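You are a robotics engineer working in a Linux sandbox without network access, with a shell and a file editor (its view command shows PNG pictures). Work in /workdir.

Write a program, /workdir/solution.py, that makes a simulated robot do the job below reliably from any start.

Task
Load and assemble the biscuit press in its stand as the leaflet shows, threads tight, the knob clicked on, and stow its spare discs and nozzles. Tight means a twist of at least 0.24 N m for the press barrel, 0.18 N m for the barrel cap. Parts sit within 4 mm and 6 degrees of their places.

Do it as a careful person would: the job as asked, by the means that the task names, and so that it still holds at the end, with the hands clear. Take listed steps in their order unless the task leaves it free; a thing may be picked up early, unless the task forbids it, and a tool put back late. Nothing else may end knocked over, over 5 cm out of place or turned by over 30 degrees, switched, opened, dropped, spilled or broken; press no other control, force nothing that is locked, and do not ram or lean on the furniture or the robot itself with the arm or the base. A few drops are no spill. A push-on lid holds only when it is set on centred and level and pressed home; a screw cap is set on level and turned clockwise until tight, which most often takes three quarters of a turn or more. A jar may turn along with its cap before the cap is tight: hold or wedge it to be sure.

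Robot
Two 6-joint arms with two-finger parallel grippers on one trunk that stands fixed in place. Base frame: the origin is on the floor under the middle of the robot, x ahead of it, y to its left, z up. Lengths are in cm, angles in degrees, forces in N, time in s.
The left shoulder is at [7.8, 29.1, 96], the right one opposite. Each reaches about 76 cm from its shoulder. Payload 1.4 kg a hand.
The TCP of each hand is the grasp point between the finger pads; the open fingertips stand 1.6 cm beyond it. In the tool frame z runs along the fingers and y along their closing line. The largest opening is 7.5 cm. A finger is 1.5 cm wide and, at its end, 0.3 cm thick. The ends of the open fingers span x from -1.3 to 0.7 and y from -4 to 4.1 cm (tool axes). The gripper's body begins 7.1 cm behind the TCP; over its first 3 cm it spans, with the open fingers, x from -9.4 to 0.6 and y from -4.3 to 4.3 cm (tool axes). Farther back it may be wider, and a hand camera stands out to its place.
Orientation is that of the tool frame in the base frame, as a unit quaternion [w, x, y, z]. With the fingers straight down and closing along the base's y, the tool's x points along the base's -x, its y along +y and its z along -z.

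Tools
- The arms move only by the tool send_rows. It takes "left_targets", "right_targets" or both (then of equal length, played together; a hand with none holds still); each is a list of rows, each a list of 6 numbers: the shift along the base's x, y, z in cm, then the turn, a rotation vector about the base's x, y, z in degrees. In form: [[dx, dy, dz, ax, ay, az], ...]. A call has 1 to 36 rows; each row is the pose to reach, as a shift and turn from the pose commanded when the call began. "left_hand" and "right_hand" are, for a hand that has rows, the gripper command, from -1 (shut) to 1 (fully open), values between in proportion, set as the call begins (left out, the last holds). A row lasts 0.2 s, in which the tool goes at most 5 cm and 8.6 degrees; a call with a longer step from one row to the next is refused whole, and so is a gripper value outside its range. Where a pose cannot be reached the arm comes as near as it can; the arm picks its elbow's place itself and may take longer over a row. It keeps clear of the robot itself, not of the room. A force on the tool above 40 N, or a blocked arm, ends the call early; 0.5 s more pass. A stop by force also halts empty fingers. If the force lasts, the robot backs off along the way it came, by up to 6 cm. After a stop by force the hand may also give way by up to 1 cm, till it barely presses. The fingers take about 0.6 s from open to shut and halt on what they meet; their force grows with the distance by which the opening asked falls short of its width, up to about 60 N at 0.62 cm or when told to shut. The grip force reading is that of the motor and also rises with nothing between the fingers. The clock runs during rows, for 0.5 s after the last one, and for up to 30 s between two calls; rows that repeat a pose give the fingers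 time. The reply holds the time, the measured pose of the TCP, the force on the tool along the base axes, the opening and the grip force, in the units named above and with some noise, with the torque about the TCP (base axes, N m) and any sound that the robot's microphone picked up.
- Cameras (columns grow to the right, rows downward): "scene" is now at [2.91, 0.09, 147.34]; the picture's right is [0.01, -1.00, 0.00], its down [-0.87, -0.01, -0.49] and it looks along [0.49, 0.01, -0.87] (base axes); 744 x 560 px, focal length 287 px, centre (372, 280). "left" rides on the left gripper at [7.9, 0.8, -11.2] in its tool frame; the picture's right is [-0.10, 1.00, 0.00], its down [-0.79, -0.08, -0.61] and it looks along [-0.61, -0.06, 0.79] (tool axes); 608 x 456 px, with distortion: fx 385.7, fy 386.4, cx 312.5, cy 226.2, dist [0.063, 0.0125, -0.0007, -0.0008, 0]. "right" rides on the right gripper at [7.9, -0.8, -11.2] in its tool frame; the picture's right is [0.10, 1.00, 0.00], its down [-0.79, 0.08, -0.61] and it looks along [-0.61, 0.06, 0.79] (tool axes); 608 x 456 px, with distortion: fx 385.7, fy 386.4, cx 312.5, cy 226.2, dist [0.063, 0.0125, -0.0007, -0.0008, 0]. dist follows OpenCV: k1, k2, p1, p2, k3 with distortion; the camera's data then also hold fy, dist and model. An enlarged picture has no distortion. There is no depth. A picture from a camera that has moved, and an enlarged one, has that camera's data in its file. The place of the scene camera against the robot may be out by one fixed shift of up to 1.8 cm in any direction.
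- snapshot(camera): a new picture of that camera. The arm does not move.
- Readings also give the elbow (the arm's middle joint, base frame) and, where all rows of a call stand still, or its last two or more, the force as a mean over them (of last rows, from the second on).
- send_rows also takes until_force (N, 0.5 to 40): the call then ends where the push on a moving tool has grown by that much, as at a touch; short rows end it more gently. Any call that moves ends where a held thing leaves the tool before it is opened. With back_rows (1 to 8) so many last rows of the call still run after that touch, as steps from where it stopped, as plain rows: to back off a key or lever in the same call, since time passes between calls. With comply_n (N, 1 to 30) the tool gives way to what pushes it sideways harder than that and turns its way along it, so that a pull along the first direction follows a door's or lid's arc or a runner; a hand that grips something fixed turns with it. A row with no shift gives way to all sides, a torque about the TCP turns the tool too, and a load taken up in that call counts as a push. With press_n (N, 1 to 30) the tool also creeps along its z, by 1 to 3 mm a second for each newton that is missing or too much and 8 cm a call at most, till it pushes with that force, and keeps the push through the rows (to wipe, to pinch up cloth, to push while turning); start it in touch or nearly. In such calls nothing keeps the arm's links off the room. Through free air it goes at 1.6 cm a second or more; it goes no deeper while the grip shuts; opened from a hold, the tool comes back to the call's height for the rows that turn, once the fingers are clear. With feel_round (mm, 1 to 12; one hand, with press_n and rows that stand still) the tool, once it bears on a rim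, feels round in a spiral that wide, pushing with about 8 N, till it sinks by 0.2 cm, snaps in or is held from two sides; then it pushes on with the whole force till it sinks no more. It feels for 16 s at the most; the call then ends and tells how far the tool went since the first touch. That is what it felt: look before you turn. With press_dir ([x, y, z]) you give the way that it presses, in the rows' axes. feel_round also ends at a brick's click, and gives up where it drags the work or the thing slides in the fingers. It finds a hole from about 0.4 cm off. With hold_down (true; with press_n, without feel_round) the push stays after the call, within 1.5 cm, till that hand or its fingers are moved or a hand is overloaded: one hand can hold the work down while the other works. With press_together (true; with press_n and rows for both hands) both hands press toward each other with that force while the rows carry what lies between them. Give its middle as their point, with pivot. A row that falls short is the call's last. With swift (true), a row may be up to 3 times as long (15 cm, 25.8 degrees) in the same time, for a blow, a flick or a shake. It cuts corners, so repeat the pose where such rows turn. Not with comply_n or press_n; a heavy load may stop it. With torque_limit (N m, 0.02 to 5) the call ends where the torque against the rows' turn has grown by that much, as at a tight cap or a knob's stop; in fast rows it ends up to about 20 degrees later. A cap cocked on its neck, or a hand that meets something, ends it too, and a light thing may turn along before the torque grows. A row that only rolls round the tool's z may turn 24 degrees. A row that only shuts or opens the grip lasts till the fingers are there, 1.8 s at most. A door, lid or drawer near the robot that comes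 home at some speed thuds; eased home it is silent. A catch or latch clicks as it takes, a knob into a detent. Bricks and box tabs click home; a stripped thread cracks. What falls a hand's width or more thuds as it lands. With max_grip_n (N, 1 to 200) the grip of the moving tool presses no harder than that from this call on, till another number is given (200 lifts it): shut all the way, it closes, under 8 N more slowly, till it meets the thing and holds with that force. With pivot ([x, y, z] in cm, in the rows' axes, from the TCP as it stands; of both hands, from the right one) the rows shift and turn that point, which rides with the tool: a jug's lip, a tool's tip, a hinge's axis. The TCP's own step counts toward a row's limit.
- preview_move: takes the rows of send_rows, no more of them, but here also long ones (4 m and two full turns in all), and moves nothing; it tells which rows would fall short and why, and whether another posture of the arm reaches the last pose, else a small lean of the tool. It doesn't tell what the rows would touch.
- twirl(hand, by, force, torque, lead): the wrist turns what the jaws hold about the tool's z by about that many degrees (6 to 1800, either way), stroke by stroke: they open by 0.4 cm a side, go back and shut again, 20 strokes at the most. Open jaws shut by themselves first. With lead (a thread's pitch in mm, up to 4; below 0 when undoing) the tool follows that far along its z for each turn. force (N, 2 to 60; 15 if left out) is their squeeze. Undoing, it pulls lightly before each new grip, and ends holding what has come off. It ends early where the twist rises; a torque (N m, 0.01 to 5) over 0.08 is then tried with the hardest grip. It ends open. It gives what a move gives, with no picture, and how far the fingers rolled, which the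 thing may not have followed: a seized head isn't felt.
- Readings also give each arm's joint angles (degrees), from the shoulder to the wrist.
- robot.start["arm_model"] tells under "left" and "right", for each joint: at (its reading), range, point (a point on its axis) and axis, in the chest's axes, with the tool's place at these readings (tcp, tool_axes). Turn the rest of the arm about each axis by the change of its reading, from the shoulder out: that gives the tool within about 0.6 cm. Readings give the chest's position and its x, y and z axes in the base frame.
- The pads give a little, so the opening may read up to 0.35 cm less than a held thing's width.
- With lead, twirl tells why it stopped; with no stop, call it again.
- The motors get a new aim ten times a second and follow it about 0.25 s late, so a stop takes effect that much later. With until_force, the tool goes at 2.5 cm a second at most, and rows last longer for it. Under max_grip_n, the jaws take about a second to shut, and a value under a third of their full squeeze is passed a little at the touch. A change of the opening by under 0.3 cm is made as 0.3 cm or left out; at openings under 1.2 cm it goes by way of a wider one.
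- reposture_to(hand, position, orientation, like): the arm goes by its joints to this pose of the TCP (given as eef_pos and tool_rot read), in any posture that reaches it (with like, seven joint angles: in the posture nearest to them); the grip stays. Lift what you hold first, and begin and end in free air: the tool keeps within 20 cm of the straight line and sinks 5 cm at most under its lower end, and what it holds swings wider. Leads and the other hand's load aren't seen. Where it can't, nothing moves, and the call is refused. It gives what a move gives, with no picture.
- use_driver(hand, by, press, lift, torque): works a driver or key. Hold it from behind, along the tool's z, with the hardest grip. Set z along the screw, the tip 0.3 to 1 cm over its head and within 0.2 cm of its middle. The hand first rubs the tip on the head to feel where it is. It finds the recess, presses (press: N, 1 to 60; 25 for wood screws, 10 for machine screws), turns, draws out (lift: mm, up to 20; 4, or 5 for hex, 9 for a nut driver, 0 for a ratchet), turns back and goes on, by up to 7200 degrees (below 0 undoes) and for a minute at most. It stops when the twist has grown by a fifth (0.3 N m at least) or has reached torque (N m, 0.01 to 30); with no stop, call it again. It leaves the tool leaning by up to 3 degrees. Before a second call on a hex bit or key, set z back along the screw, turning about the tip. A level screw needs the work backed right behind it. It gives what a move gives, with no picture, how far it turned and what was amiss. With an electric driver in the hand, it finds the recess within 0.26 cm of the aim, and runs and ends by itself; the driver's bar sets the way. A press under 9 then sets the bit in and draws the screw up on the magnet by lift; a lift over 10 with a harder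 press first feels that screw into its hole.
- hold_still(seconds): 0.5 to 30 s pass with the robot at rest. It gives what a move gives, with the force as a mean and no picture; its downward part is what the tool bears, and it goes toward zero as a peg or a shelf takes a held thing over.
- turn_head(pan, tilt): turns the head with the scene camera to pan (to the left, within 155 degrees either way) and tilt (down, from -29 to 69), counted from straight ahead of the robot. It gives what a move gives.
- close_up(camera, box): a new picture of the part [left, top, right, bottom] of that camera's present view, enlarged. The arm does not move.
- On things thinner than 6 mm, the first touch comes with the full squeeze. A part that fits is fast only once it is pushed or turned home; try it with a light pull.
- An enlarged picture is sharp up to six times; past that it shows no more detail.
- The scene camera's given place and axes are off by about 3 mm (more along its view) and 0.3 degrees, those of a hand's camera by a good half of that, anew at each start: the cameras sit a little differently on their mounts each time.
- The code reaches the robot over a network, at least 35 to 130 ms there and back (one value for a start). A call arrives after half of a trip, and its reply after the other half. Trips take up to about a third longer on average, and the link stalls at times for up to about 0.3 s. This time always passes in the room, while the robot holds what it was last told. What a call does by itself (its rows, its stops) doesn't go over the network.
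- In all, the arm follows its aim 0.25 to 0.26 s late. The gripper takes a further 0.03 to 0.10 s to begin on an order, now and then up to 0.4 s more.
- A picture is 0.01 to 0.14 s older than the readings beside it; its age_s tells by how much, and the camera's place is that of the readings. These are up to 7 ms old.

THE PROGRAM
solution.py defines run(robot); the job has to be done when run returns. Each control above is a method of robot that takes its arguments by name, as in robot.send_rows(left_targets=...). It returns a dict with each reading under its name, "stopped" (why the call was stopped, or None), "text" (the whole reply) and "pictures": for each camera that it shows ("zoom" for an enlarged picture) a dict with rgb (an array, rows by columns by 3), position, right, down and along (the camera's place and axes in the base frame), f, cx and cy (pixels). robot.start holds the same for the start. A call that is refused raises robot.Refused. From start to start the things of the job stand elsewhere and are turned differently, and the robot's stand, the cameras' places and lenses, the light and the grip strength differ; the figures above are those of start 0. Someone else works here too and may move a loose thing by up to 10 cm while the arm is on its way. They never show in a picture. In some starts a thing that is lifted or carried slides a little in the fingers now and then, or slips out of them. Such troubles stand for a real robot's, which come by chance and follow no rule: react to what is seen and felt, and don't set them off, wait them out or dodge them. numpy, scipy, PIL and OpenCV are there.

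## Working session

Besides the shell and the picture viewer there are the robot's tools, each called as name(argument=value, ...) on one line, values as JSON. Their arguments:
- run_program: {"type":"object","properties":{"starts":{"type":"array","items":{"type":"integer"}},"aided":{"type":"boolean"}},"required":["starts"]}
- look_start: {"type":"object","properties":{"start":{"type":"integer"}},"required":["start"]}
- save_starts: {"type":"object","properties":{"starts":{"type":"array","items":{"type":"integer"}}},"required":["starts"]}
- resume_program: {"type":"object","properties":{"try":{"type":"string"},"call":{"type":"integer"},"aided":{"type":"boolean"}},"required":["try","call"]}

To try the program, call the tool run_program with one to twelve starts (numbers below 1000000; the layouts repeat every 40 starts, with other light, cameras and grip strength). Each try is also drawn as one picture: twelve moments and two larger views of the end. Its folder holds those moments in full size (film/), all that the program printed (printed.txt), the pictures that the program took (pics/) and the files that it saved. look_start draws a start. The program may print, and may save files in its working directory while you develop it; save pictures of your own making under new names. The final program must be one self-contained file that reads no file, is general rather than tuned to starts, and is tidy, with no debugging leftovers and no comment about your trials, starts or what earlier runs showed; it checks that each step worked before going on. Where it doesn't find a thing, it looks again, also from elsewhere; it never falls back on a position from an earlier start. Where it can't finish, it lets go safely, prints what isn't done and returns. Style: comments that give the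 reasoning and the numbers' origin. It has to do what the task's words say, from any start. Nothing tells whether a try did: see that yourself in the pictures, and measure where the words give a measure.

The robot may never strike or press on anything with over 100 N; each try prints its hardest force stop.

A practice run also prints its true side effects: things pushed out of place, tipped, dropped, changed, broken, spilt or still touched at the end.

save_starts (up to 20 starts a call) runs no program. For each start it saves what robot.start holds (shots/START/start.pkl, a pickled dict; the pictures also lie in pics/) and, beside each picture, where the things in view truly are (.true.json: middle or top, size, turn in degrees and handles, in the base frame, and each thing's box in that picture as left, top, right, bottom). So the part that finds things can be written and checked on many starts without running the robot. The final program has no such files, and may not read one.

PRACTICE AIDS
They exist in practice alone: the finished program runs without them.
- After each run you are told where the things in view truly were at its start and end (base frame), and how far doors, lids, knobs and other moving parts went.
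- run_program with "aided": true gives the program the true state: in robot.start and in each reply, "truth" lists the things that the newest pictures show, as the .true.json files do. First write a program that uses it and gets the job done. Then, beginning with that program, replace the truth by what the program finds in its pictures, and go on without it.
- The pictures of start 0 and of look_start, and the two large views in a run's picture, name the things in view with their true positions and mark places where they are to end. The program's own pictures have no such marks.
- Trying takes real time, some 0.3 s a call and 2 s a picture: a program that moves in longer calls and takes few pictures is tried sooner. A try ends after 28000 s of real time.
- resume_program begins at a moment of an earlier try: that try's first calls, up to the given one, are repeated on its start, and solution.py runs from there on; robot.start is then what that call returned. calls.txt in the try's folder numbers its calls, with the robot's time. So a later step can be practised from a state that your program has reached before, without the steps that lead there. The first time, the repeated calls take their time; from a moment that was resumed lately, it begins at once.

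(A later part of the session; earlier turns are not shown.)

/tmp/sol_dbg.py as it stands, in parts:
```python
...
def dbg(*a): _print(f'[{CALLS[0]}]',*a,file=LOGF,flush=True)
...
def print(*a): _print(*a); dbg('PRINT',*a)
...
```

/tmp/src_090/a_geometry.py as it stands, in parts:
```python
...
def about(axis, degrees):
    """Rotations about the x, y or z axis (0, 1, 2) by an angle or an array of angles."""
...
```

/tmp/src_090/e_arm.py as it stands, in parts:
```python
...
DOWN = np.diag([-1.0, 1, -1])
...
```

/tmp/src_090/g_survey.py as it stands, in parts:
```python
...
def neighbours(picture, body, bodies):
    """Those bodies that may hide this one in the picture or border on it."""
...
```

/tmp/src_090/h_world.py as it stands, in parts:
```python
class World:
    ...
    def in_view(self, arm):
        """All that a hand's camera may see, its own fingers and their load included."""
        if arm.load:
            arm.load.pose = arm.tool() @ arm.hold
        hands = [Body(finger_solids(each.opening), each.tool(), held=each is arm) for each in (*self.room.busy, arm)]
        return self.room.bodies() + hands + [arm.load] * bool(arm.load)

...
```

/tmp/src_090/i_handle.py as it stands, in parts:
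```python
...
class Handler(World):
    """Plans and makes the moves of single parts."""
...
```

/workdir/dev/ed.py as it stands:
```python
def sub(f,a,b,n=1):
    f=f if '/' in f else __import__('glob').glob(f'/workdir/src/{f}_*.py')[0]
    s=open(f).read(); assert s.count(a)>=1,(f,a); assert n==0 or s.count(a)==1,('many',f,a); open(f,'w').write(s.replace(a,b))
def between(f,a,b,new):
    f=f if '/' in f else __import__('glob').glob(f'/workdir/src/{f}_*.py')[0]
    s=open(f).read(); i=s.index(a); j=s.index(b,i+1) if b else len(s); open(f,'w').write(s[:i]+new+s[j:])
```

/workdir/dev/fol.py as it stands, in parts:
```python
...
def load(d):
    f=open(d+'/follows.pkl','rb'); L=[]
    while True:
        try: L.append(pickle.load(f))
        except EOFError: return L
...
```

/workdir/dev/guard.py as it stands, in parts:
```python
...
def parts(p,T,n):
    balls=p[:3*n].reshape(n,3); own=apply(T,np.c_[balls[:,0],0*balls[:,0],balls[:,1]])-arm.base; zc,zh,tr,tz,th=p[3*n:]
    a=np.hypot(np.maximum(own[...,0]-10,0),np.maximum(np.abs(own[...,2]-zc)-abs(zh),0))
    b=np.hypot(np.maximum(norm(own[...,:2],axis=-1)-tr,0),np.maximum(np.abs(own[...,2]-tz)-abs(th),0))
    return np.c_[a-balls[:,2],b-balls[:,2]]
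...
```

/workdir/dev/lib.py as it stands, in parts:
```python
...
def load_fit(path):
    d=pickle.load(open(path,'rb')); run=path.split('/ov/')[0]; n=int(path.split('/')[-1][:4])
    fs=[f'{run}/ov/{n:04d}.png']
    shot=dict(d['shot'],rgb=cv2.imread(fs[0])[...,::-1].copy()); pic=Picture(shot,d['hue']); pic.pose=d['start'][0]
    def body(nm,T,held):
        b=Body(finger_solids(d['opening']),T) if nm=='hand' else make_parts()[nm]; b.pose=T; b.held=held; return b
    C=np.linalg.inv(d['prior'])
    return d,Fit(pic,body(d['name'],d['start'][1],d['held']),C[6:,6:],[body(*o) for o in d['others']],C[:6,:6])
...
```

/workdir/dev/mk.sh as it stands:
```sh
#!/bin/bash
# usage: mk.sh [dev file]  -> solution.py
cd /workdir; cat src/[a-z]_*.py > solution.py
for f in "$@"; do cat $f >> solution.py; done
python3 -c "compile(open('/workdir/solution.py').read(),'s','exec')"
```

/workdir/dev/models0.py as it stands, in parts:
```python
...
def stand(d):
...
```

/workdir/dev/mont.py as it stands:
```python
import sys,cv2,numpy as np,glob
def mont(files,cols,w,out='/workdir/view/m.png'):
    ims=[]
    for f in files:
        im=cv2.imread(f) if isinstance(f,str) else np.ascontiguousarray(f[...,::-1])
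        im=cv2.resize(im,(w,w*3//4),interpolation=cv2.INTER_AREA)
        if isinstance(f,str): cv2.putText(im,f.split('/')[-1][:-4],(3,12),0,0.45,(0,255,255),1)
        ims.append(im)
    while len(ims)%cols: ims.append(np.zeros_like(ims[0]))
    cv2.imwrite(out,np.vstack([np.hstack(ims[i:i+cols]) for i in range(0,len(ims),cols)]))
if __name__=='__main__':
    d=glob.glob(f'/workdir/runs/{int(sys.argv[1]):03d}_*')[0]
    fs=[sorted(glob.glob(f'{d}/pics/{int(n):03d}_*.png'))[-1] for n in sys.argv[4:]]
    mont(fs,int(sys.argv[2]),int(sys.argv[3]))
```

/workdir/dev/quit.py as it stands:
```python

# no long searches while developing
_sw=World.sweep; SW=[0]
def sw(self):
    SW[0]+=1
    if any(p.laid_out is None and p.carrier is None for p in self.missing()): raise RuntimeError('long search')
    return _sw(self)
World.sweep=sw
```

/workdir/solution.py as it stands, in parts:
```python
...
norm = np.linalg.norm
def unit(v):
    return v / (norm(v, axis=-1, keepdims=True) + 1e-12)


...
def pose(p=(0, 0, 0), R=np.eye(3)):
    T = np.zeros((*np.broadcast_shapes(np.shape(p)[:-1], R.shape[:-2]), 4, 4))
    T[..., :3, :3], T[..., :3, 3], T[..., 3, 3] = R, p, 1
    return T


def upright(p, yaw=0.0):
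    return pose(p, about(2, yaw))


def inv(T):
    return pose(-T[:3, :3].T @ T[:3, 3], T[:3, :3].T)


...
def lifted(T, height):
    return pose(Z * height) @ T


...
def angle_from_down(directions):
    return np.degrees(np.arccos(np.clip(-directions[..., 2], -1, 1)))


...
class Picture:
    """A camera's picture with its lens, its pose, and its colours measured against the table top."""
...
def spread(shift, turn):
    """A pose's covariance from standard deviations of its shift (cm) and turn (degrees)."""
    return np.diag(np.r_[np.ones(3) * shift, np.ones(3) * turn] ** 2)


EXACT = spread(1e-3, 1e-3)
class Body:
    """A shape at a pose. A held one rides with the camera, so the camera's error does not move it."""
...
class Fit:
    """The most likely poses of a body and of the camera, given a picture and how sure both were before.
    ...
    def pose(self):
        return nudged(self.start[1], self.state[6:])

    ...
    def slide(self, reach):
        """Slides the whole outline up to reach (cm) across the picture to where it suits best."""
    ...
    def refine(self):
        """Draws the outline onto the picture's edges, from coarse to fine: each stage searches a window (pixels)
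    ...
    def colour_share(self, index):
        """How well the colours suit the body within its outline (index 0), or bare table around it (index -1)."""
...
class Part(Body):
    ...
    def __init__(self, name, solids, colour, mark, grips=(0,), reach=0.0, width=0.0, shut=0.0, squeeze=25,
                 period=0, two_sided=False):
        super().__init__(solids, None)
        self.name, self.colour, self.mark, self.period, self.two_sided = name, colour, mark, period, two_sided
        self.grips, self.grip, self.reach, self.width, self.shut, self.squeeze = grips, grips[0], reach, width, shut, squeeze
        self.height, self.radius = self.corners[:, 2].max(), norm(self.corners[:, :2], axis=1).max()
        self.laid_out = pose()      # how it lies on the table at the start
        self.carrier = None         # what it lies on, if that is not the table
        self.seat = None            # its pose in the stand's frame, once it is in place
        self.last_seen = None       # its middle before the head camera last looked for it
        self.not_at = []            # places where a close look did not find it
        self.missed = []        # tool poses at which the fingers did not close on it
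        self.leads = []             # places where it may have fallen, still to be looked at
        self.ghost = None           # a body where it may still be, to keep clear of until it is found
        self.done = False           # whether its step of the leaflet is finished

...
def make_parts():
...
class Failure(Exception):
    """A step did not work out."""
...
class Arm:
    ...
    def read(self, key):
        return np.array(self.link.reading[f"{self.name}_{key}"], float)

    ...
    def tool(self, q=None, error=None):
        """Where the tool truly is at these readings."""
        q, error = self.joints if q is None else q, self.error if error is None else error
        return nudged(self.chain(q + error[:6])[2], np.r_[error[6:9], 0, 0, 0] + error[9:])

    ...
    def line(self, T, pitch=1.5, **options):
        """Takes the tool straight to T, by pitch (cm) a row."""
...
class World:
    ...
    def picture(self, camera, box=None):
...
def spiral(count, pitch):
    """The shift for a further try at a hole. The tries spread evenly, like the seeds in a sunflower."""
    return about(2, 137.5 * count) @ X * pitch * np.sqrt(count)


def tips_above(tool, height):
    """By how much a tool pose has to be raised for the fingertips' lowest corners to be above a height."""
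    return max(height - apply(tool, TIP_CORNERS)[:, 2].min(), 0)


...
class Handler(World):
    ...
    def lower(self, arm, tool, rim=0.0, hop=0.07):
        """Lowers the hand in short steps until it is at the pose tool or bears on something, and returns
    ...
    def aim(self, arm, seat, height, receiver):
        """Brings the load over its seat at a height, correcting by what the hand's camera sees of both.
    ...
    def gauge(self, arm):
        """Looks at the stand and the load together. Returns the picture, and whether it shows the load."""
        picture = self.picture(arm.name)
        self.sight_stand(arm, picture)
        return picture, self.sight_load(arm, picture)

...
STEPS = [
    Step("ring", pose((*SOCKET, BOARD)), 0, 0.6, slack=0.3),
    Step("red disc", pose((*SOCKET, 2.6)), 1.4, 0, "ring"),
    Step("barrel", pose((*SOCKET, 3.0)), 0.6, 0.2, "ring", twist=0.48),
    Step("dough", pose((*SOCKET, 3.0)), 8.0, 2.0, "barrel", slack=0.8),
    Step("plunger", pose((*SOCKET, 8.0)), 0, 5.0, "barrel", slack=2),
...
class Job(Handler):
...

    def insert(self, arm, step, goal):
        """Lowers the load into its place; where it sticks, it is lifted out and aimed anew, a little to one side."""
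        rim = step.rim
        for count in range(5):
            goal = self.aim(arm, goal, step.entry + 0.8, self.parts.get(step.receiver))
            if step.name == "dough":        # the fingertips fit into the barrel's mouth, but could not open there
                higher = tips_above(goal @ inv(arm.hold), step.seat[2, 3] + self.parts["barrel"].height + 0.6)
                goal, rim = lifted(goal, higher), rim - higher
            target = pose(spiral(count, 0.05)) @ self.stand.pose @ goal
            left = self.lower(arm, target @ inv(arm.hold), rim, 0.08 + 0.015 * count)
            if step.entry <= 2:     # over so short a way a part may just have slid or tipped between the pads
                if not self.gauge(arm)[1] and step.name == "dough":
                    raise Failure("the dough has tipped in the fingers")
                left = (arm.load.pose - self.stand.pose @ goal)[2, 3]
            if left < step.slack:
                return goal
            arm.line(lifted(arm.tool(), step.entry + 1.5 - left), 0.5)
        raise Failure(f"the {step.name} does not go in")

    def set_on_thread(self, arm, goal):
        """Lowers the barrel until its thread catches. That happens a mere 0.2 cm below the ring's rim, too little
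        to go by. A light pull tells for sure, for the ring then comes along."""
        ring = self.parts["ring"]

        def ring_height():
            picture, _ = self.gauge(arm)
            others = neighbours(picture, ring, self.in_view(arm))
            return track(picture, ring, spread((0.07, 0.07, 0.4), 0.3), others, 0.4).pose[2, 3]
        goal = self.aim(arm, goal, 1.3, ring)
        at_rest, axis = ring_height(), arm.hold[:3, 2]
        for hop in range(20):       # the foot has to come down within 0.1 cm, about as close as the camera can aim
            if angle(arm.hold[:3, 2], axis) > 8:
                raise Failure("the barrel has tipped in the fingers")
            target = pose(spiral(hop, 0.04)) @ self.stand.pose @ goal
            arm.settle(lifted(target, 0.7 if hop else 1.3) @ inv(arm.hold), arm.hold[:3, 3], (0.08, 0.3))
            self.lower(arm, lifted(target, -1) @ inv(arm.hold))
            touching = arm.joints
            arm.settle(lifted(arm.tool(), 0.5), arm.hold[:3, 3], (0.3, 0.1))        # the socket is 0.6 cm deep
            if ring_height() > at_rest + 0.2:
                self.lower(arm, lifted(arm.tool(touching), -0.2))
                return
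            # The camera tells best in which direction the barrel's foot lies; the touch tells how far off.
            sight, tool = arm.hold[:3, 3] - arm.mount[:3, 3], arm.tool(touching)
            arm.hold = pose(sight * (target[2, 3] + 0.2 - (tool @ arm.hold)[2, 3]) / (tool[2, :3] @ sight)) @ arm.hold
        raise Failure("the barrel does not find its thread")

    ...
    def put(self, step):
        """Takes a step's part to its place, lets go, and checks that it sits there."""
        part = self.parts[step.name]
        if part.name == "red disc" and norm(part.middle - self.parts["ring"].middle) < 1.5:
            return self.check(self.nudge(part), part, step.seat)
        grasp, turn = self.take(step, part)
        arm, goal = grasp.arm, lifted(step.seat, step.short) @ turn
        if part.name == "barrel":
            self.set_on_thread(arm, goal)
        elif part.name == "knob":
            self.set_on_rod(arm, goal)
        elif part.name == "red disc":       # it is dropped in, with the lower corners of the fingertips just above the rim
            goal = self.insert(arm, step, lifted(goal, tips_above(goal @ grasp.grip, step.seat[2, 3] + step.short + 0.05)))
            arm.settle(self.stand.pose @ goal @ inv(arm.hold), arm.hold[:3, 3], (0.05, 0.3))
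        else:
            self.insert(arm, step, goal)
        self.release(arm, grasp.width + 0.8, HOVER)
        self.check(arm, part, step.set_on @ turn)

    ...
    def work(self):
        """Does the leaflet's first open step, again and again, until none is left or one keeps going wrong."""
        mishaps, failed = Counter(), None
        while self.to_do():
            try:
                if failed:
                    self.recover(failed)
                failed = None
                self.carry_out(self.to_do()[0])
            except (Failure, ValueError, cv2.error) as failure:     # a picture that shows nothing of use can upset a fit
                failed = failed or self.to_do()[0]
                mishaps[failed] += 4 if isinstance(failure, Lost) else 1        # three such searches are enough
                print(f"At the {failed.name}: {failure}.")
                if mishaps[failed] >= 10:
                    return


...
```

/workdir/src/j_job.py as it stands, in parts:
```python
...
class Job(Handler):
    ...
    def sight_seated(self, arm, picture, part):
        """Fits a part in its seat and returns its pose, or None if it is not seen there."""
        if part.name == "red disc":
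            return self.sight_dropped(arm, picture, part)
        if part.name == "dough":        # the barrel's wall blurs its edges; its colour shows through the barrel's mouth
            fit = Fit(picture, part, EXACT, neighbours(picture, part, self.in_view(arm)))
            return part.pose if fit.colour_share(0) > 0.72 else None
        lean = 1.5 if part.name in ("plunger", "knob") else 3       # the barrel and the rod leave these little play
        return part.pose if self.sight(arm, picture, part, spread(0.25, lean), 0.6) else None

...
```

View /workdir/view/m.png

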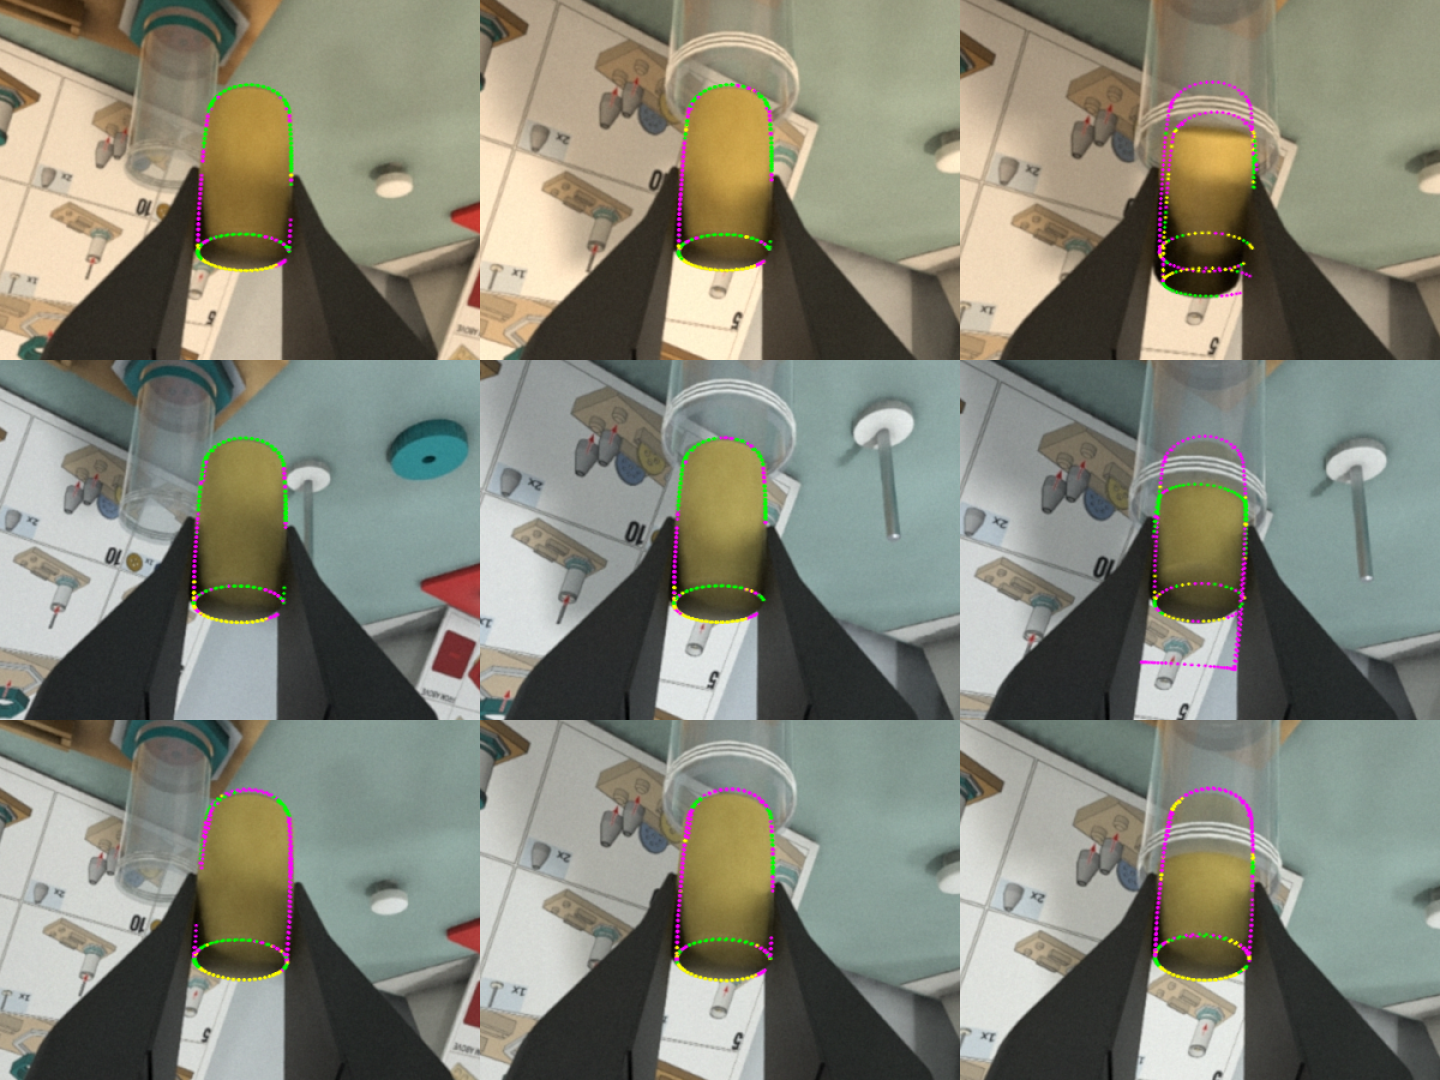

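```bash
cd /workdir; cat > /tmp/e5.py <<'E'
exec(open('/workdir/dev/ed.py').read())
between('j','    def insert(self','    def set_on_thread','''    def insert(self, arm, step, goal):
        """Lowers the load into its place; where it sticks, it is lifted out and aimed anew, a little to one side."""
        for count in range(5):
            goal = self.aim(arm, goal, step.entry + 0.8, self.parts.get(step.receiver))
            target = pose(spiral(count, 0.05)) @ self.stand.pose @ goal
            left = self.lower(arm, target @ inv(arm.hold), step.rim, 0.08 + 0.015 * count)
            if step.entry <= 2:     # over so short a way a part may just have slid or tipped between the pads
                self.gauge(arm)
                left = (arm.load.pose - self.stand.pose @ goal)[2, 3]
            if left < step.slack:
                return goal
            arm.line(lifted(arm.tool(), step.entry + 1.5 - left), 0.5)
        raise Failure(f"the {step.name} does not go in")

    def feed(self, arm, step, goal):
        """Lowers the dough into the barrel's mouth. The fingertips stay above that, for they could not open inside.
        The grip is too light for the hand to feel the rim: dough that catches there is seen to slide between the pads.
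        The aim is least sure along the camera's view, so each further try goes a little farther or less far."""
        dough, barrel = arm.load, self.parts["barrel"]
        goal = self.aim(arm, goal, step.entry + 0.8, barrel)
        higher = tips_above(goal @ inv(arm.hold), step.seat[2, 3] + barrel.height + 0.6)
        farther = (0, 0.2, -0.2, 0.35)[len(dough.missed) % 4] * unit(-arm.tool()[:3, 0] * (1, 1, 0))
        hold = arm.hold
        left = self.lower(arm, pose(farther + higher * Z) @ self.stand.pose @ goal @ inv(hold), step.rim - higher, 0.08)
        if not self.gauge(arm)[1] or norm((arm.hold - hold)[:3, 3]) > 0.45 or left > step.slack:
            dough.missed.append(arm.taken_from @ inv(hold))
            arm.line(lifted(arm.tool(), step.entry + 1), 0.5)
            for _ in range(2):      # a big tilt is made out only bit by bit
                self.gauge(arm)
            raise Failure("the dough has caught on the barrel's rim")

''')
sub('j','''        elif part.name == "knob":
            self.set_on_rod''','''        elif part.name == "dough":
            self.feed(arm, step, goal)
        elif part.name == "knob":
            self.set_on_rod''')
sub('d','# tool poses at which the fingers did not close on it','# tool poses of the grips that have failed on it')
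sub('j','''        mishaps, failed = Counter(), None
''','''        mishaps, since, failed = Counter(), {}, None
''')
sub('j','''                if mishaps[failed] >= 10:
''','''                now = self.link.reading["t"]
                if mishaps[failed] >= 10 or now > since.setdefault(failed, now) + 1200:     # a step takes 100 to 400 s
''')
E
cat dev/ed.py | head -20; python3 /tmp/e5.py && dev/mk.sh && sed -n '/def insert/,/def set_on_thread/p' solution.py | head -50
cat > dev/tdo.py <<'E'
exec(open('/workdir/dev/lib.py').read())
import re
P=make_parts(); out=[]
def test(pic,stand):
    seat=stand@STEPS[3].seat; oth=[Body(P[k].solids,stand@STEPS[i].seat) for k,i in (('ring',0),('barrel',2))]
    a=Fit(pic,Body(P['dough'].solids,seat),EXACT,oth).colour_share(0); b=Fit(pic,Body(P['dough'].solids,lifted(seat,10.5)),EXACT,oth).colour_share(0)
    return f"{angle_from_down(seat[:3,3]+10*Z-pic.pose[:3,3]):.0f}:{a:.2f}/{b:.2f}"
for f in sorted(glob.glob('/workdir/runs/0[5-8]*/dbg.txt')):
    for l in open(f):
        m=re.match(r'\[(\d+)\] seated\? dough',l)
        if m:
            p=f[:-7]+f'ov/{int(m[1]):04d}_0.pkl'
            try: d,ft=load_fit(p)
            except Exception as e: continue
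            ft.state=d['state']; ft.picture.pose=ft.camera; out.append(test(ft.picture,ft.pose))
print(' '.join(out))
def shot(run,n,cam='right'):
    j=json.load(open(f'/workdir/runs/{run}/pics/{n}_{cam}.json')); j['rgb']=cv2.imread(f'/workdir/runs/{run}/pics/{n}_{cam}.png')[...,::-1].copy(); return j
hue=Picture(shot('090_start278','349')).table_hue
for n in ('390','394'):
    pic=Picture(shot('090_start278',n),hue); S=upright((54.3,-6.8,73),-79)
    f=max((Fit(pic,Body(P['stand'].solids,pose(dz*Z)@S),spread(2,3),[]).slide(3).refine() for dz in(-1,0,1)),key=lambda f:f.score); print(n,round(f.score,2),test(pic,f.pose))
E
python3 dev/tdo.py
```

```text
def sub(f,a,b,n=1):
    f=f if '/' in f else __import__('glob').glob(f'/workdir/src/{f}_*.py')[0]
    s=open(f).read(); assert s.count(a)>=1,(f,a); assert n==0 or s.count(a)==1,('many',f,a); open(f,'w').write(s.replace(a,b))
def between(f,a,b,new):
    f=f if '/' in f else __import__('glob').glob(f'/workdir/src/{f}_*.py')[0]
    s=open(f).read(); i=s.index(a); j=s.index(b,i+1) if b else len(s); open(f,'w').write(s[:i]+new+s[j:])
    def insert(self, arm, step, goal):
        """Lowers the load into its place; where it sticks, it is lifted out and aimed anew, a little to one side."""
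        for count in range(5):
            goal = self.aim(arm, goal, step.entry + 0.8, self.parts.get(step.receiver))
            target = pose(spiral(count, 0.05)) @ self.stand.pose @ goal
            left = self.lower(arm, target @ inv(arm.hold), step.rim, 0.08 + 0.015 * count)
            if step.entry <= 2:     # over so short a way a part may just have slid or tipped between the pads
                self.gauge(arm)
                left = (arm.load.pose - self.stand.pose @ goal)[2, 3]
            if left < step.slack:
                return goal
            arm.line(lifted(arm.tool(), step.entry + 1.5 - left), 0.5)
        raise Failure(f"the {step.name} does not go in")

    def feed(self, arm, step, goal):
        """Lowers the dough into the barrel's mouth. The fingertips stay above that, for they could not open inside.
        The grip is too light for the hand to feel the rim: dough that catches there is seen to slide between the pads.
        The aim is least sure along the camera's view, so each further try goes a little farther or less far."""
        dough, barrel = arm.load, self.parts["barrel"]
        goal = self.aim(arm, goal, step.entry + 0.8, barrel)
        higher = tips_above(goal @ inv(arm.hold), step.seat[2, 3] + barrel.height + 0.6)
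        farther = (0, 0.2, -0.2, 0.35)[len(dough.missed) % 4] * unit(-arm.tool()[:3, 0] * (1, 1, 0))
        hold = arm.hold
        left = self.lower(arm, pose(farther + higher * Z) @ self.stand.pose @ goal @ inv(hold), step.rim - higher, 0.08)
        if not self.gauge(arm)[1] or norm((arm.hold - hold)[:3, 3]) > 0.45 or left > step.slack:
            dough.missed.append(arm.taken_from @ inv(hold))
            arm.line(lifted(arm.tool(), step.entry + 1), 0.5)
            for _ in range(2):      # a big tilt is made out only bit by bit
                self.gauge(arm)
            raise Failure("the dough has caught on the barrel's rim")

    def set_on_thread(self, arm, goal):
0:0.94/0.22 0:0.37/0.08 0:0.38/0.08 0:0.60/0.02 0:0.30/0.19 0:0.60/0.02 0:0.32/0.20 0:0.60/0.02 0:0.31/0.20 0:0.60/0.02 0:0.30/0.20 0:0.95/0.56 0:0.97/0.36 0:0.88/0.10 0:0.60/0.02 0:0.60/0.75 0:0.60/0.64 0:0.99/0.80 0:0.60/0.14 0:0.60/0.23 0:0.96/0.58 0:0.89/0.10 0:0.89/0.25 0:0.95/0.34 0:0.60/0.04 0:0.84/0.15 0:0.90/0.16 0:0.88/0.18 0:0.87/0.21 0:0.89/0.10 0:0.89/0.12 0:0.87/0.20 0:0.90/0.26 0:0.95/0.44 0:0.60/0.02 0:0.98/0.60 0:0.84/0.20 0:0.95/0.38 0:0.93/0.56 0:0.82/0.19 0:0.88/0.40 0:0.97/0.38 0:0.90/0.30 0:0.89/0.12 0:0.89/0.24 0:0.92/0.26 0:0.88/0.15 0:0.92/0.23 0:0.90/0.22
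390 0.49 0:0.60/0.70
394 0.49 0:0.99/0.87
```

```bash
cd /workdir; sed -i 's/angle_from_down(seat\[:3,3\]+10\*Z-pic.pose\[:3,3\])/angle_from_down(unit(seat[:3,3]+10*Z-pic.pose[:3,3]))/; s/out.append(test(ft.picture,ft.pose))/t=test(ft.picture,ft.pose); out.append(t); (float(t[-4:])>0.5) and hi.append(p[:-6]+".png") or (float(t[-4:])>0.5 and print(p,t))/; s/out=\[\]/out=[]; hi=[]/' dev/tdo.py; echo "mont(hi,4,400)" >> dev/tdo.py; python3 dev/tdo.py | cut -c1-700
```

```text
/workdir/runs/050_start19/ov/0277_0.pkl 4:0.95/0.56
/workdir/runs/050_start38/ov/0357_0.pkl 61:0.60/0.75
/workdir/runs/050_start38/ov/0359_0.pkl 57:0.60/0.64
/workdir/runs/050_start38/ov/0361_0.pkl 5:0.99/0.80
/workdir/runs/052_start7/ov/0471_0.pkl 9:0.96/0.58
/workdir/runs/073_start64/ov/0344_0.pkl 4:0.98/0.60
/workdir/runs/085_start41/ov/0305_0.pkl 9:0.93/0.56
20:0.94/0.22 38:0.37/0.08 38:0.38/0.08 56:0.60/0.02 3:0.30/0.19 56:0.60/0.02 3:0.32/0.20 56:0.60/0.02 3:0.31/0.20 55:0.60/0.02 4:0.30/0.20 4:0.95/0.56 15:0.97/0.36 26:0.88/0.10 57:0.60/0.02 61:0.60/0.75 57:0.60/0.64 5:0.99/0.80 57:0.60/0.14 58:0.60/0.23 9:0.96/0.58 25:0.89/0.10 20:0.89/0.25 15:0.95/0.34 62:0.60/0.04 25:0.84/0.15 24:0.90/0.16 26:0.88/0.18 21:0.87/0.21 26:0.89/0.10 25:0.89/0.12 26:0.87/0.20 19:0.90/0.26 14:0.95/0.44 55:0.60/0.02 4:0.98/0.60 26:0.84/0.20 14:0.95/0.38 9:0.93/0.56 25:0.82/0.19 20:0.88/0.40 14:0.97/0.38 18:0.90/0.30 26:0.89/0.12 19:0.89/0.24 19:0.92/0.26 25:0.88/0.15 19:0.92/0.23 25:0.90/0.22
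390 0.49 66:0.60/0.70
394 0.49 8:0.99/0.87
```

View /workdir/view/m.png

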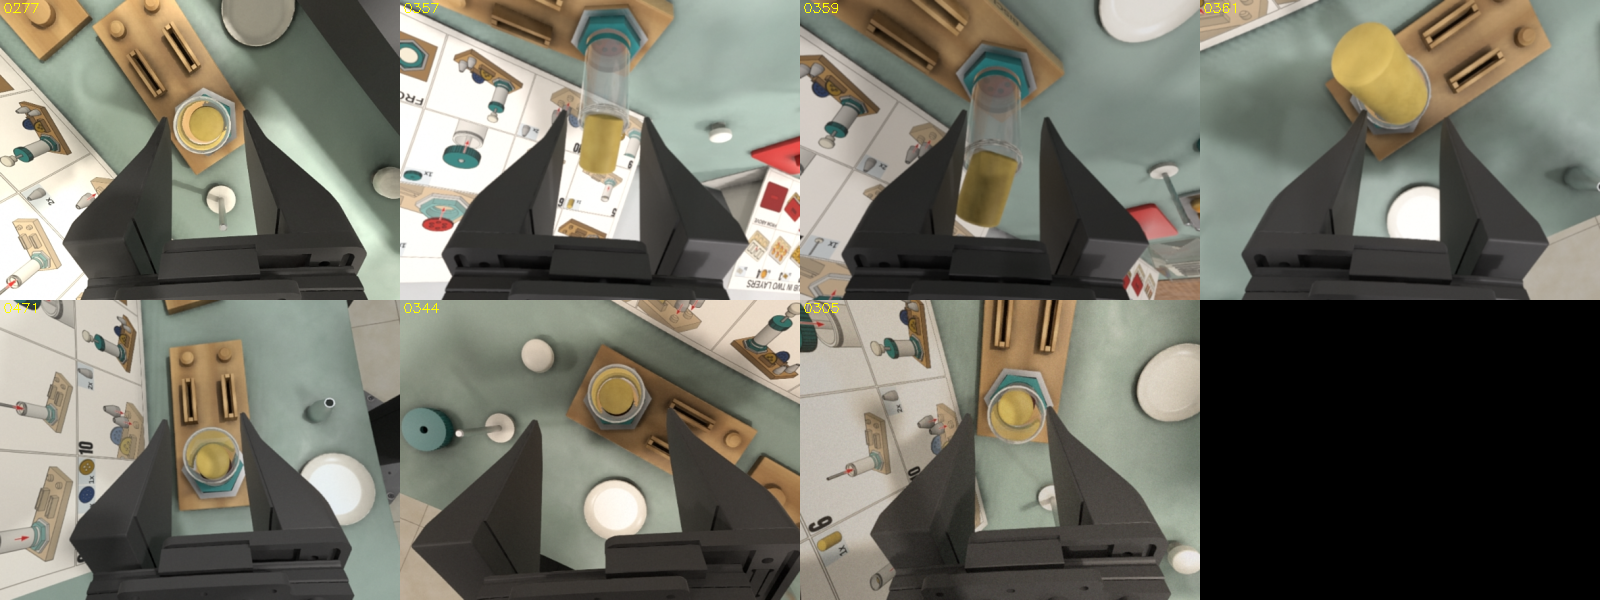

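```bash
cd /workdir; cat > /tmp/e6.py <<'E'
exec(open('/workdir/dev/ed.py').read())
sub('j','''        The aim is least sure along the camera's view, so each further try goes a little farther or less far."""''',
'''        The aim is least sure along the camera's view: a hand that leans by 30 degrees tends to stop 0.1 cm short,
        and each further try goes a little farther or less far, by about the dough's play of 0.25 cm."""''')
sub('j','''        farther = (0, 0.2, -0.2, 0.35)[len(dough.missed) % 4] * unit(-arm.tool()[:3, 0] * (1, 1, 0))
        hold = arm.hold
''','''        hold, back = arm.hold, arm.tool()[:3, 0]        # the tool's x points back to the camera's side
        farther = ((0, 0.2, -0.2, 0.35)[len(dough.missed) % 4] - 0.25 * back[2]) * unit(back * (-1, -1, 0))
''')
sub('j','''            fit = Fit(picture, part, EXACT, neighbours(picture, part, self.in_view(arm)))
            return part.pose if fit.colour_share(0) > 0.72 else None
''','''            others = neighbours(picture, part, self.in_view(arm))
            inside, on_rim = (Fit(picture, Body(part.solids, lifted(part.pose, up)), EXACT, others).colour_share(0) > 0.72
                              for up in (0, 10.5))
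            return part.pose if inside and not on_rim else None
''')
E
python3 /tmp/e6.py; cat dev/exp33.py | head -5; cat > dev/exp40.py <<'E'

del STEPS[4:]
_lo=Handler.lower
def lo(self,arm,tool,rim=0.0,hop=0.07):
    if arm.load and arm.load.name=='dough' and rim>0:
        dbg('feed back',arm.tool()[:3,0],len(arm.load.missed))
        if not arm.load.missed: tool=pose(0.6*unit(arm.tool()[:3,0]*(1,1,0)))@tool
    return _lo(self,arm,tool,rim,hop)
Handler.lower=lo
E
python3 - <<'E'
exec(open('/workdir/dev/lib.py').read())
# sign check: hand leaning outward (fingers pointing away from the robot)
R=about(1,-30)@DOWN; print('z',R[:,2],'x',R[:,0])
E
dev/mk.sh dev/dbg.py dev/exp11.py dev/quit.py dev/exp40.py
```

```text
# log the push through strokes 5 and 6
STEPS[:]=STEPS[:3]
_st=Job.stroke; NS=[0]
def st(self,arm,at,grip,length,twist,idle,felt):
z [ 0.5   0.   -0.87] x [-0.87  0.   -0.5 ]
```

run_program(starts=[278,49], aided=true)

```text
start 278: the program ran to its end; ended at 951 s after 472 calls; force stops 0; side effects: none; picture: runs/091_start278/film.png
truly, at the start (base frame, cm): press stand middle [54.3, -6.8, 74.9], turned -79.0 degrees; six-sided end ring middle [38.3, -8.5, 73.8], turned 123.0 degrees; pattern disc middle [46.4, -27.2, 75.4], turned -98.0 degrees; pattern disc middle [47.4, -34.8, 76.4], turned -98.0 degrees; pattern disc middle [43.0, -34.1, 76.4], turned -98.0 degrees; chilled dough roll middle [39.1, 1.4, 75.9], turned 90.0 degrees; plunger middle [45.4, 29.5, 77.6], turned 105.0 degrees; piping nozzle middle [35.9, -17.1, 74.9], turned -16.0 degrees; press barrel middle [50.3, 11.9, 75.3], turned -146.0 degrees; barrel cap middle [37.6, 26.3, 73.7], turned 137.0 degrees; plunger knob middle [59.3, 26.6, 74.4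], turned -168.0 degrees; saucer middle [39.1, 1.4, 73.6], turned 90.0 degrees; drying block middle [45.8, -31.0, 74.4], turned -98.0 degrees; leaflet middle [74.2, -5.2, 86.3], turned -90.0 degrees
truly, at the end (base frame, cm): press stand middle [54.3, -6.8, 74.9], turned -80.0 degrees; six-sided end ring middle [53.3, -1.1, 76.0], turned 160.0 degrees; pattern disc middle [53.4, -1.0, 75.8], turned -149.0 degrees; pattern disc middle [47.4, -34.8, 76.4], turned -98.0 degrees; pattern disc middle [43.0, -34.1, 76.4], turned -98.0 degrees; chilled dough roll middle [53.1, -1.1, 78.5], turned 61.0 degrees; plunger middle [45.4, 29.5, 77.6], turned 105.0 degrees; piping nozzle middle [59.4, -26.6, 74.9], turned 31.0 degrees; piping nozzle middle [35.9, -17.1, 74.9], turned -16.0 degrees; press barrel middle [53.3, -1.1, 81.0], turned 36.0 degrees; barrel cap middle [37.6, 26.3, 73.7], turned 137.0 degrees; plunger knob middle [59.3, 26.6, 74.4], turned -168.0 degrees; pineapple biscuit middle [37.4, 49.5, 74.5], turned -110.0 degrees; pineapple biscuit middle [37.4, 43.6, 74.5], turned -70.0 degrees; pineapple biscuit middle [37.4, 55.4, 74.5], turned -150.0 degrees; biscuit sheet middle [40.3, 49.5, 73.4], turned -90.0 degrees
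At the dough: the dough has caught on the barrel's rim.
At the dough: the dough has caught on the barrel's rim.
The press is assembled.

start 49: the program ran to its end; ended at 777 s after 365 calls; force stops 0; side effects: none; picture: runs/091_start49/film.png
truly, at the start (base frame, cm): press stand middle [44.6, -1.9, 74.9], turned -80.0 degrees; six-sided end ring middle [29.5, 21.8, 73.8], turned 70.0 degrees; pattern disc middle [42.0, -18.1, 75.4], turned -87.0 degrees; pattern disc middle [44.4, -25.3, 76.4], turned -87.0 degrees; pattern disc middle [40.1, -25.5, 76.4], turned -87.0 degrees; chilled dough roll middle [29.1, 10.0, 75.9], turned 93.0 degrees; plunger middle [47.8, 24.3, 77.6], turned 13.0 degrees; piping nozzle middle [30.6, -7.6, 74.9], turned -70.0 degrees; piping nozzle middle [25.8, -15.2, 74.9], turned 140.0 degrees; press barrel middle [40.6, 19.6, 75.3], turned 91.0 degrees; barrel cap middle [31.3, 34.1, 73.7], turned 106.0 degrees; plunger knob middle [33.6, 0.5, 74.4], turned -49.0 degrees; drying block middle [42.2, -21.9, 74.4], turned -87.0 degrees; saucer middle [29.1, 10.0, 73.6], turned 93.0 degrees; leaflet middle [63.8, -1.4, 86.3], turned -89.0 degrees; pineapple biscuit middle [27.3, 48.6, 74.5], turned -70.0 degrees
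truly, at the end (base frame, cm): press stand middle [44.6, -1.9, 74.9], turned -80.0 degrees; six-sided end ring middle [43.6, 3.8, 76.0], turned 39.0 degrees; pattern disc middle [43.5, 3.7, 75.8], turned -52.0 degrees; pattern disc middle [44.4, -25.3, 76.4], turned -87.0 degrees; pattern disc middle [40.1, -25.5, 76.4], turned -87.0 degrees; chilled dough roll middle [43.5, 3.6, 78.5], turned 133.0 degrees; plunger middle [47.8, 24.3, 77.6], turned 13.0 degrees; piping nozzle middle [30.6, -7.6, 74.9], turned -70.0 degrees; piping nozzle middle [25.8, -15.2, 74.9], turned 140.0 degrees; press barrel middle [43.6, 3.8, 81.0], turned -174.0 degrees; barrel cap middle [31.3, 34.1, 73.7], turned 106.0 degrees; plunger knob middle [33.6, 0.5, 74.4], turned -49.0 degrees; pineapple biscuit middle [27.3, 48.6, 74.5], turned -70.0 degrees; pineapple biscuit middle [27.3, 54.5, 74.5], turned -110.0 degrees; pineapple biscuit middle [33.2, 48.6, 74.5], turned 170.0 degrees; pineapple biscuit middle [33.2, 54.5, 74.5], turned 130.0 degrees
At the dough: the dough has caught on the barrel's rim.
At the dough: the left arm was stopped: stopped in row 10 (left hand): the held thing left the tool; the commanded pose is now the measured one.
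The press is assembled.
```

```bash
cd /workdir; for s in 278 49; do echo == $s; awk '/DONE barrel/{f=1} f' runs/091_start$s/dbg.txt | grep -E "feed|gauge|PRINT|take|sight_load|SEEK|seated|TEXT|TIMES|lower" | cut -c1-190; done
```

```text
== 278
[317] take ('right', np.float64(2.4), 'tilt', np.float64(30.0)) 0.8s
[319]   sight_load dough True sc 0.58 0.58/0.55 col 0.94 seen 23 cam [-0. -0.  0.  0.  0.  0.] body [ 0.02  0.02 -0.03 -0.67 -0.39 -0.24]
[324]   sight_load dough True sc 0.52 0.52/0.51 col 0.95 seen 23 cam [-0. -0.  0.  0.  0.  0.] body [ 0.02  0.01 -0.01 -0.25 -0.22 -0.17]
[325] feed back [-0.75 -0.44 -0.49] 0
[331] lower 0.014252865092132083 0.0s
[332]   sight_load dough True sc 0.29 0.19/0.29 col 0.85 seen 21 cam [-0.  0. -0.  0.  0.  0.] body [-0.19 -0.19  0.72  0.58 -3.57  0.26]
[332] gauge dough True sc 0.29 load [-5.45 -0.78 12.18] h roll[52.8, -1.4, 87.5]y63t34
[334]   sight_load dough True sc 0.36 0.36/0.37 col 0.85 seen 23 cam [-0.  0. -0.  0.  0.  0.] body [ 0.   -0.01  0.01  0.6  -1.64 -0.03]
[334] gauge dough True sc 0.36 load [-5.36 -0.97 14.92] h roll[52.6, -1.5, 90.1]y63t34
[335]   sight_load dough True sc 0.36 0.36/0.30 col 0.85 seen 23 cam [-0. -0.  0. -0.  0. -0.] body [ 0.01  0.02 -0.    0.25 -0.37 -0.  ]
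[335] gauge dough True sc 0.36 load [-5.38 -0.95 14.91] h roll[52.6, -1.5, 90.1]y63t34
[335] PRINT At the dough: the dough has caught on the barrel's rim.
[340]   sight_load dough True sc 0.41 0.41/0.40 col 0.89 seen 23 cam [-0. -0.  0. -0. -0.  0.] body [ 0.01  0.02 -0.01  1.06 -0.25 -0.14]
[348] lower -0.18759080911570436 0.0s
[365] SEEK dough [[38.0, 2.0, 76.0], [39.0, 2.0, 75.0]] -> ([38.4, 2.3, 75.1], 'tilt', 90, 'hd', -121) 8s h roll[39.3, 2.0, 75.1]y153t92
[378] take ('left', np.float64(10.4), 'tilt', np.float64(45.0)) 0.4s
[380]   sight_load dough True sc 0.63 0.63/0.62 col 0.97 seen 25 cam [-0.  0. -0. -0. -0.  0.] body [ 0.14 -0.02  0.07  0.43  1.3   0.32]
[385]   sight_load dough True sc 0.66 0.66/0.67 col 0.97 seen 26 cam [ 0. -0. -0.  0. -0. -0.] body [-0.01  0.01 -0.   -0.19  0.1   0.42]
[387] feed back [-0.68 -0.11 -0.73] 1
[399] lower -0.26195018492173006 0.1s
[400]   sight_load dough False sc 0.17 0.17/0.16 col 0.77 seen 12 cam [-0. -0. -0.  0.  0. -0.] body [ 0.03  0.01  0.03 -0.4   0.1   0.01]
[400] gauge dough False sc 0.17 load [-5.7   0.26 15.6 ] h roll[53.0, -1.1, 87.2]y45t42
[402]   sight_load dough True sc 0.39 0.06/0.39 col 0.96 seen 24 cam [-0.  0. -0. -0.  0.  0.] body [  0.39   0.03   1.26   1.76 -13.66  -0.18]
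[402] gauge dough True sc 0.39 load [-5.91  0.47 19.43] h roll[52.8, -0.9, 89.8]y44t42
[403]   sight_load dough True sc 0.42 0.42/0.47 col 0.96 seen 24 cam [-0.  0.  0. -0. -0.  0.] body [-0.04 -0.07 -0.11  0.85 -1.28  0.09]
[403] gauge dough True sc 0.42 load [-5.85  0.42 19.32] h roll[52.8, -0.9, 89.8]y44t42
[403] PRINT At the dough: the dough has caught on the barrel's rim.
[407]   sight_load dough True sc 0.47 0.47/0.54 col 0.98 seen 23 cam [-0. -0. -0. -0.  0.  0.] body [ 0.02  0.02  0.02 -0.13 -0.05 -0.34]
[415] lower 1.9734903717866672 0.0s
[432] SEEK dough [[38.0, 2.0, 75.0], [40.0, 3.0, 75.0]] -> ([38.8, 2.7, 75.8], 'tilt', 77, 'hd', 61) 9s h roll[39.8, 2.7, 75.4]y134t81
[445] take ('left', np.float64(3.6), 'tilt', np.float64(45.0)) 0.6s
[447]   sight_load dough True sc 0.48 0.48/0.42 col 0.97 seen 23 cam [-0.  0.  0.  0.  0. -0.] body [ 0.06 -0.05 -0.06 -0.73 -0.39  0.37]
[451]   sight_load dough True sc 0.48 0.48/0.50 col 0.96 seen 23 cam [ 0.  0. -0.  0. -0.  0.] body [-0.13 -0.09  0.05 -1.27  1.39 -0.22]
[456] feed back [0.6  0.34 0.72] 2
[463] lower -0.1723127194520373 0.1s
[464]   sight_load dough True sc 0.49 0.49/0.45 col 0.96 seen 25 cam [ 0.  0. -0.  0. -0.  0.] body [-0.09 -0.03  0.01 -0.78  1.64 -0.21]
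[464] gauge dough True sc 0.49 load [-5.87  0.18 10.91] h roll[53.6, -1.0, 86.3]y57t2
[467] seated? dough (array([0., 0., 0.]), np.float64(0.0)) 
[470] PRINT The press is assembled.
[470] TIMES {'reposture_to': [26.0, 38.0], 'send_rows': [355.0, 830.0], 'turn_head': [1.0, 0.0], 'snapshot': [76.0, 73.0], 'close_up': [12.0, 10.0]} cpu 102 wall 1052
== 49
[250] take ('left', np.float64(0.1), 'tilt', np.float64(0.0)) 0.8s
[252]   sight_load dough True sc 0.43 0.21/0.43 col 0.94 seen 23 cam [ 0. -0.  0. -0. -0.  0.] body [ 0.14  0.28 -0.8   2.54 -0.21  1.54]
[257]   sight_load dough True sc 0.45 0.45/0.41 col 0.96 seen 24 cam [ 0.  0.  0.  0.  0. -0.] body [-0.1  -0.18 -0.06 -1.39  0.7   0.14]
[263] feed back [0.78 0.62 0.  ] 0
[273] lower 0.013598101993210321 0.1s
[274]   sight_load dough True sc 0.33 0.19/0.33 col 0.96 seen 22 cam [-0. -0. -0. -0.  0. -0.] body [ 0.48  0.36  1.15  6.64 -7.39 -0.21]
[274] gauge dough True sc 0.33 load [-6.15  1.07 12.23] h roll[44.0, 4.0, 87.5]y70t30
[276]   sight_load dough True sc 0.35 0.35/0.43 col 0.96 seen 22 cam [-0. -0. -0. -0. -0.  0.] body [ 0.05  0.08  0.05  1.15 -0.57  0.17]
[276] gauge dough True sc 0.35 load [-6.32  1.07 14.93] h roll[43.9, 4.1, 90.1]y70t30
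[277]   sight_load dough True sc 0.37 0.37/0.39 col 0.96 seen 22 cam [-0. -0.  0. -0.  0.  0.] body [ 0.03  0.02 -0.02  1.07 -1.62 -0.08]
[277] gauge dough True sc 0.37 load [-6.33  1.11 14.91] h roll[43.9, 4.1, 90.1]y70t30
[277] PRINT At the dough: the dough has caught on the barrel's rim.
[281]   sight_load dough True sc 0.41 0.41/0.43 col 0.95 seen 22 cam [-0.  0.  0. -0.  0. -0.] body [ 0.03  0.03 -0.2   0.61 -0.28  0.15]
[289] lower -0.03429642092211793 0.0s
[307] SEEK dough [[30.0, 10.0, 77.0], [30.0, 10.0, 77.0]] -> ([29.9, 9.8, 77.0], 'tilt', 1, 'hd', 92) 8s h roll[28.9, 9.9, 75.9]y95t0
[316] TEXT send_rows stopped in row 10 (left hand): the held thing left the tool; the commanded pose is now the measured one ["left joints allow a turn about the tool's z of: [200.0, -40.0]"
[317] PRINT At the dough: the left arm was stopped: stopped in row 10 (left hand): the held thing left the tool; the commanded pose is now the measured one.
[334] SEEK dough [[30.0, 10.0, 76.0], [30.0, 10.0, 77.0]] -> ([29.7, 9.6, 77.1], 'tilt', 1, 'hd', 82) 9s h roll[28.6, 9.8, 75.9]y98t0
[343] take ('left', np.float64(0.1), 'tilt', np.float64(0.0)) 0.8s
[345]   sight_load dough True sc 0.45 0.45/0.46 col 0.97 seen 24 cam [-0. -0.  0.  0.  0. -0.] body [ 0.01  0.01 -0.02  0.5  -0.46  0.24]
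[349]   sight_load dough True sc 0.42 0.42/0.41 col 0.97 seen 24 cam [-0. -0.  0.  0.  0. -0.] body [ 0.01  0.02 -0.02  0.06 -0.08  0.14]
[349] feed back [-0.35 -0.94  0.  ] 1
[356] lower -0.027576725467312713 0.1s
[357]   sight_load dough True sc 0.45 0.45/0.45 col 0.95 seen 18 cam [-0.  0. -0.  0.  0. -0.] body [ 0.01 -0.02  0.01 -0.23 -0.15  0.22]
[357] gauge dough True sc 0.45 load [-5.78  0.07 11.11] h roll[43.6, 3.7, 86.6]y133t2
[360] seated? dough (array([0., 0., 0.]), np.float64(0.0)) 
[363] PRINT The press is assembled.
[363] TIMES {'reposture_to': [20.0, 34.0], 'send_rows': [270.0, 674.0], 'turn_head': [1.0, 1.0], 'snapshot': [60.0, 60.0], 'close_up': [12.0, 10.0]} cpu 99 wall 876
```

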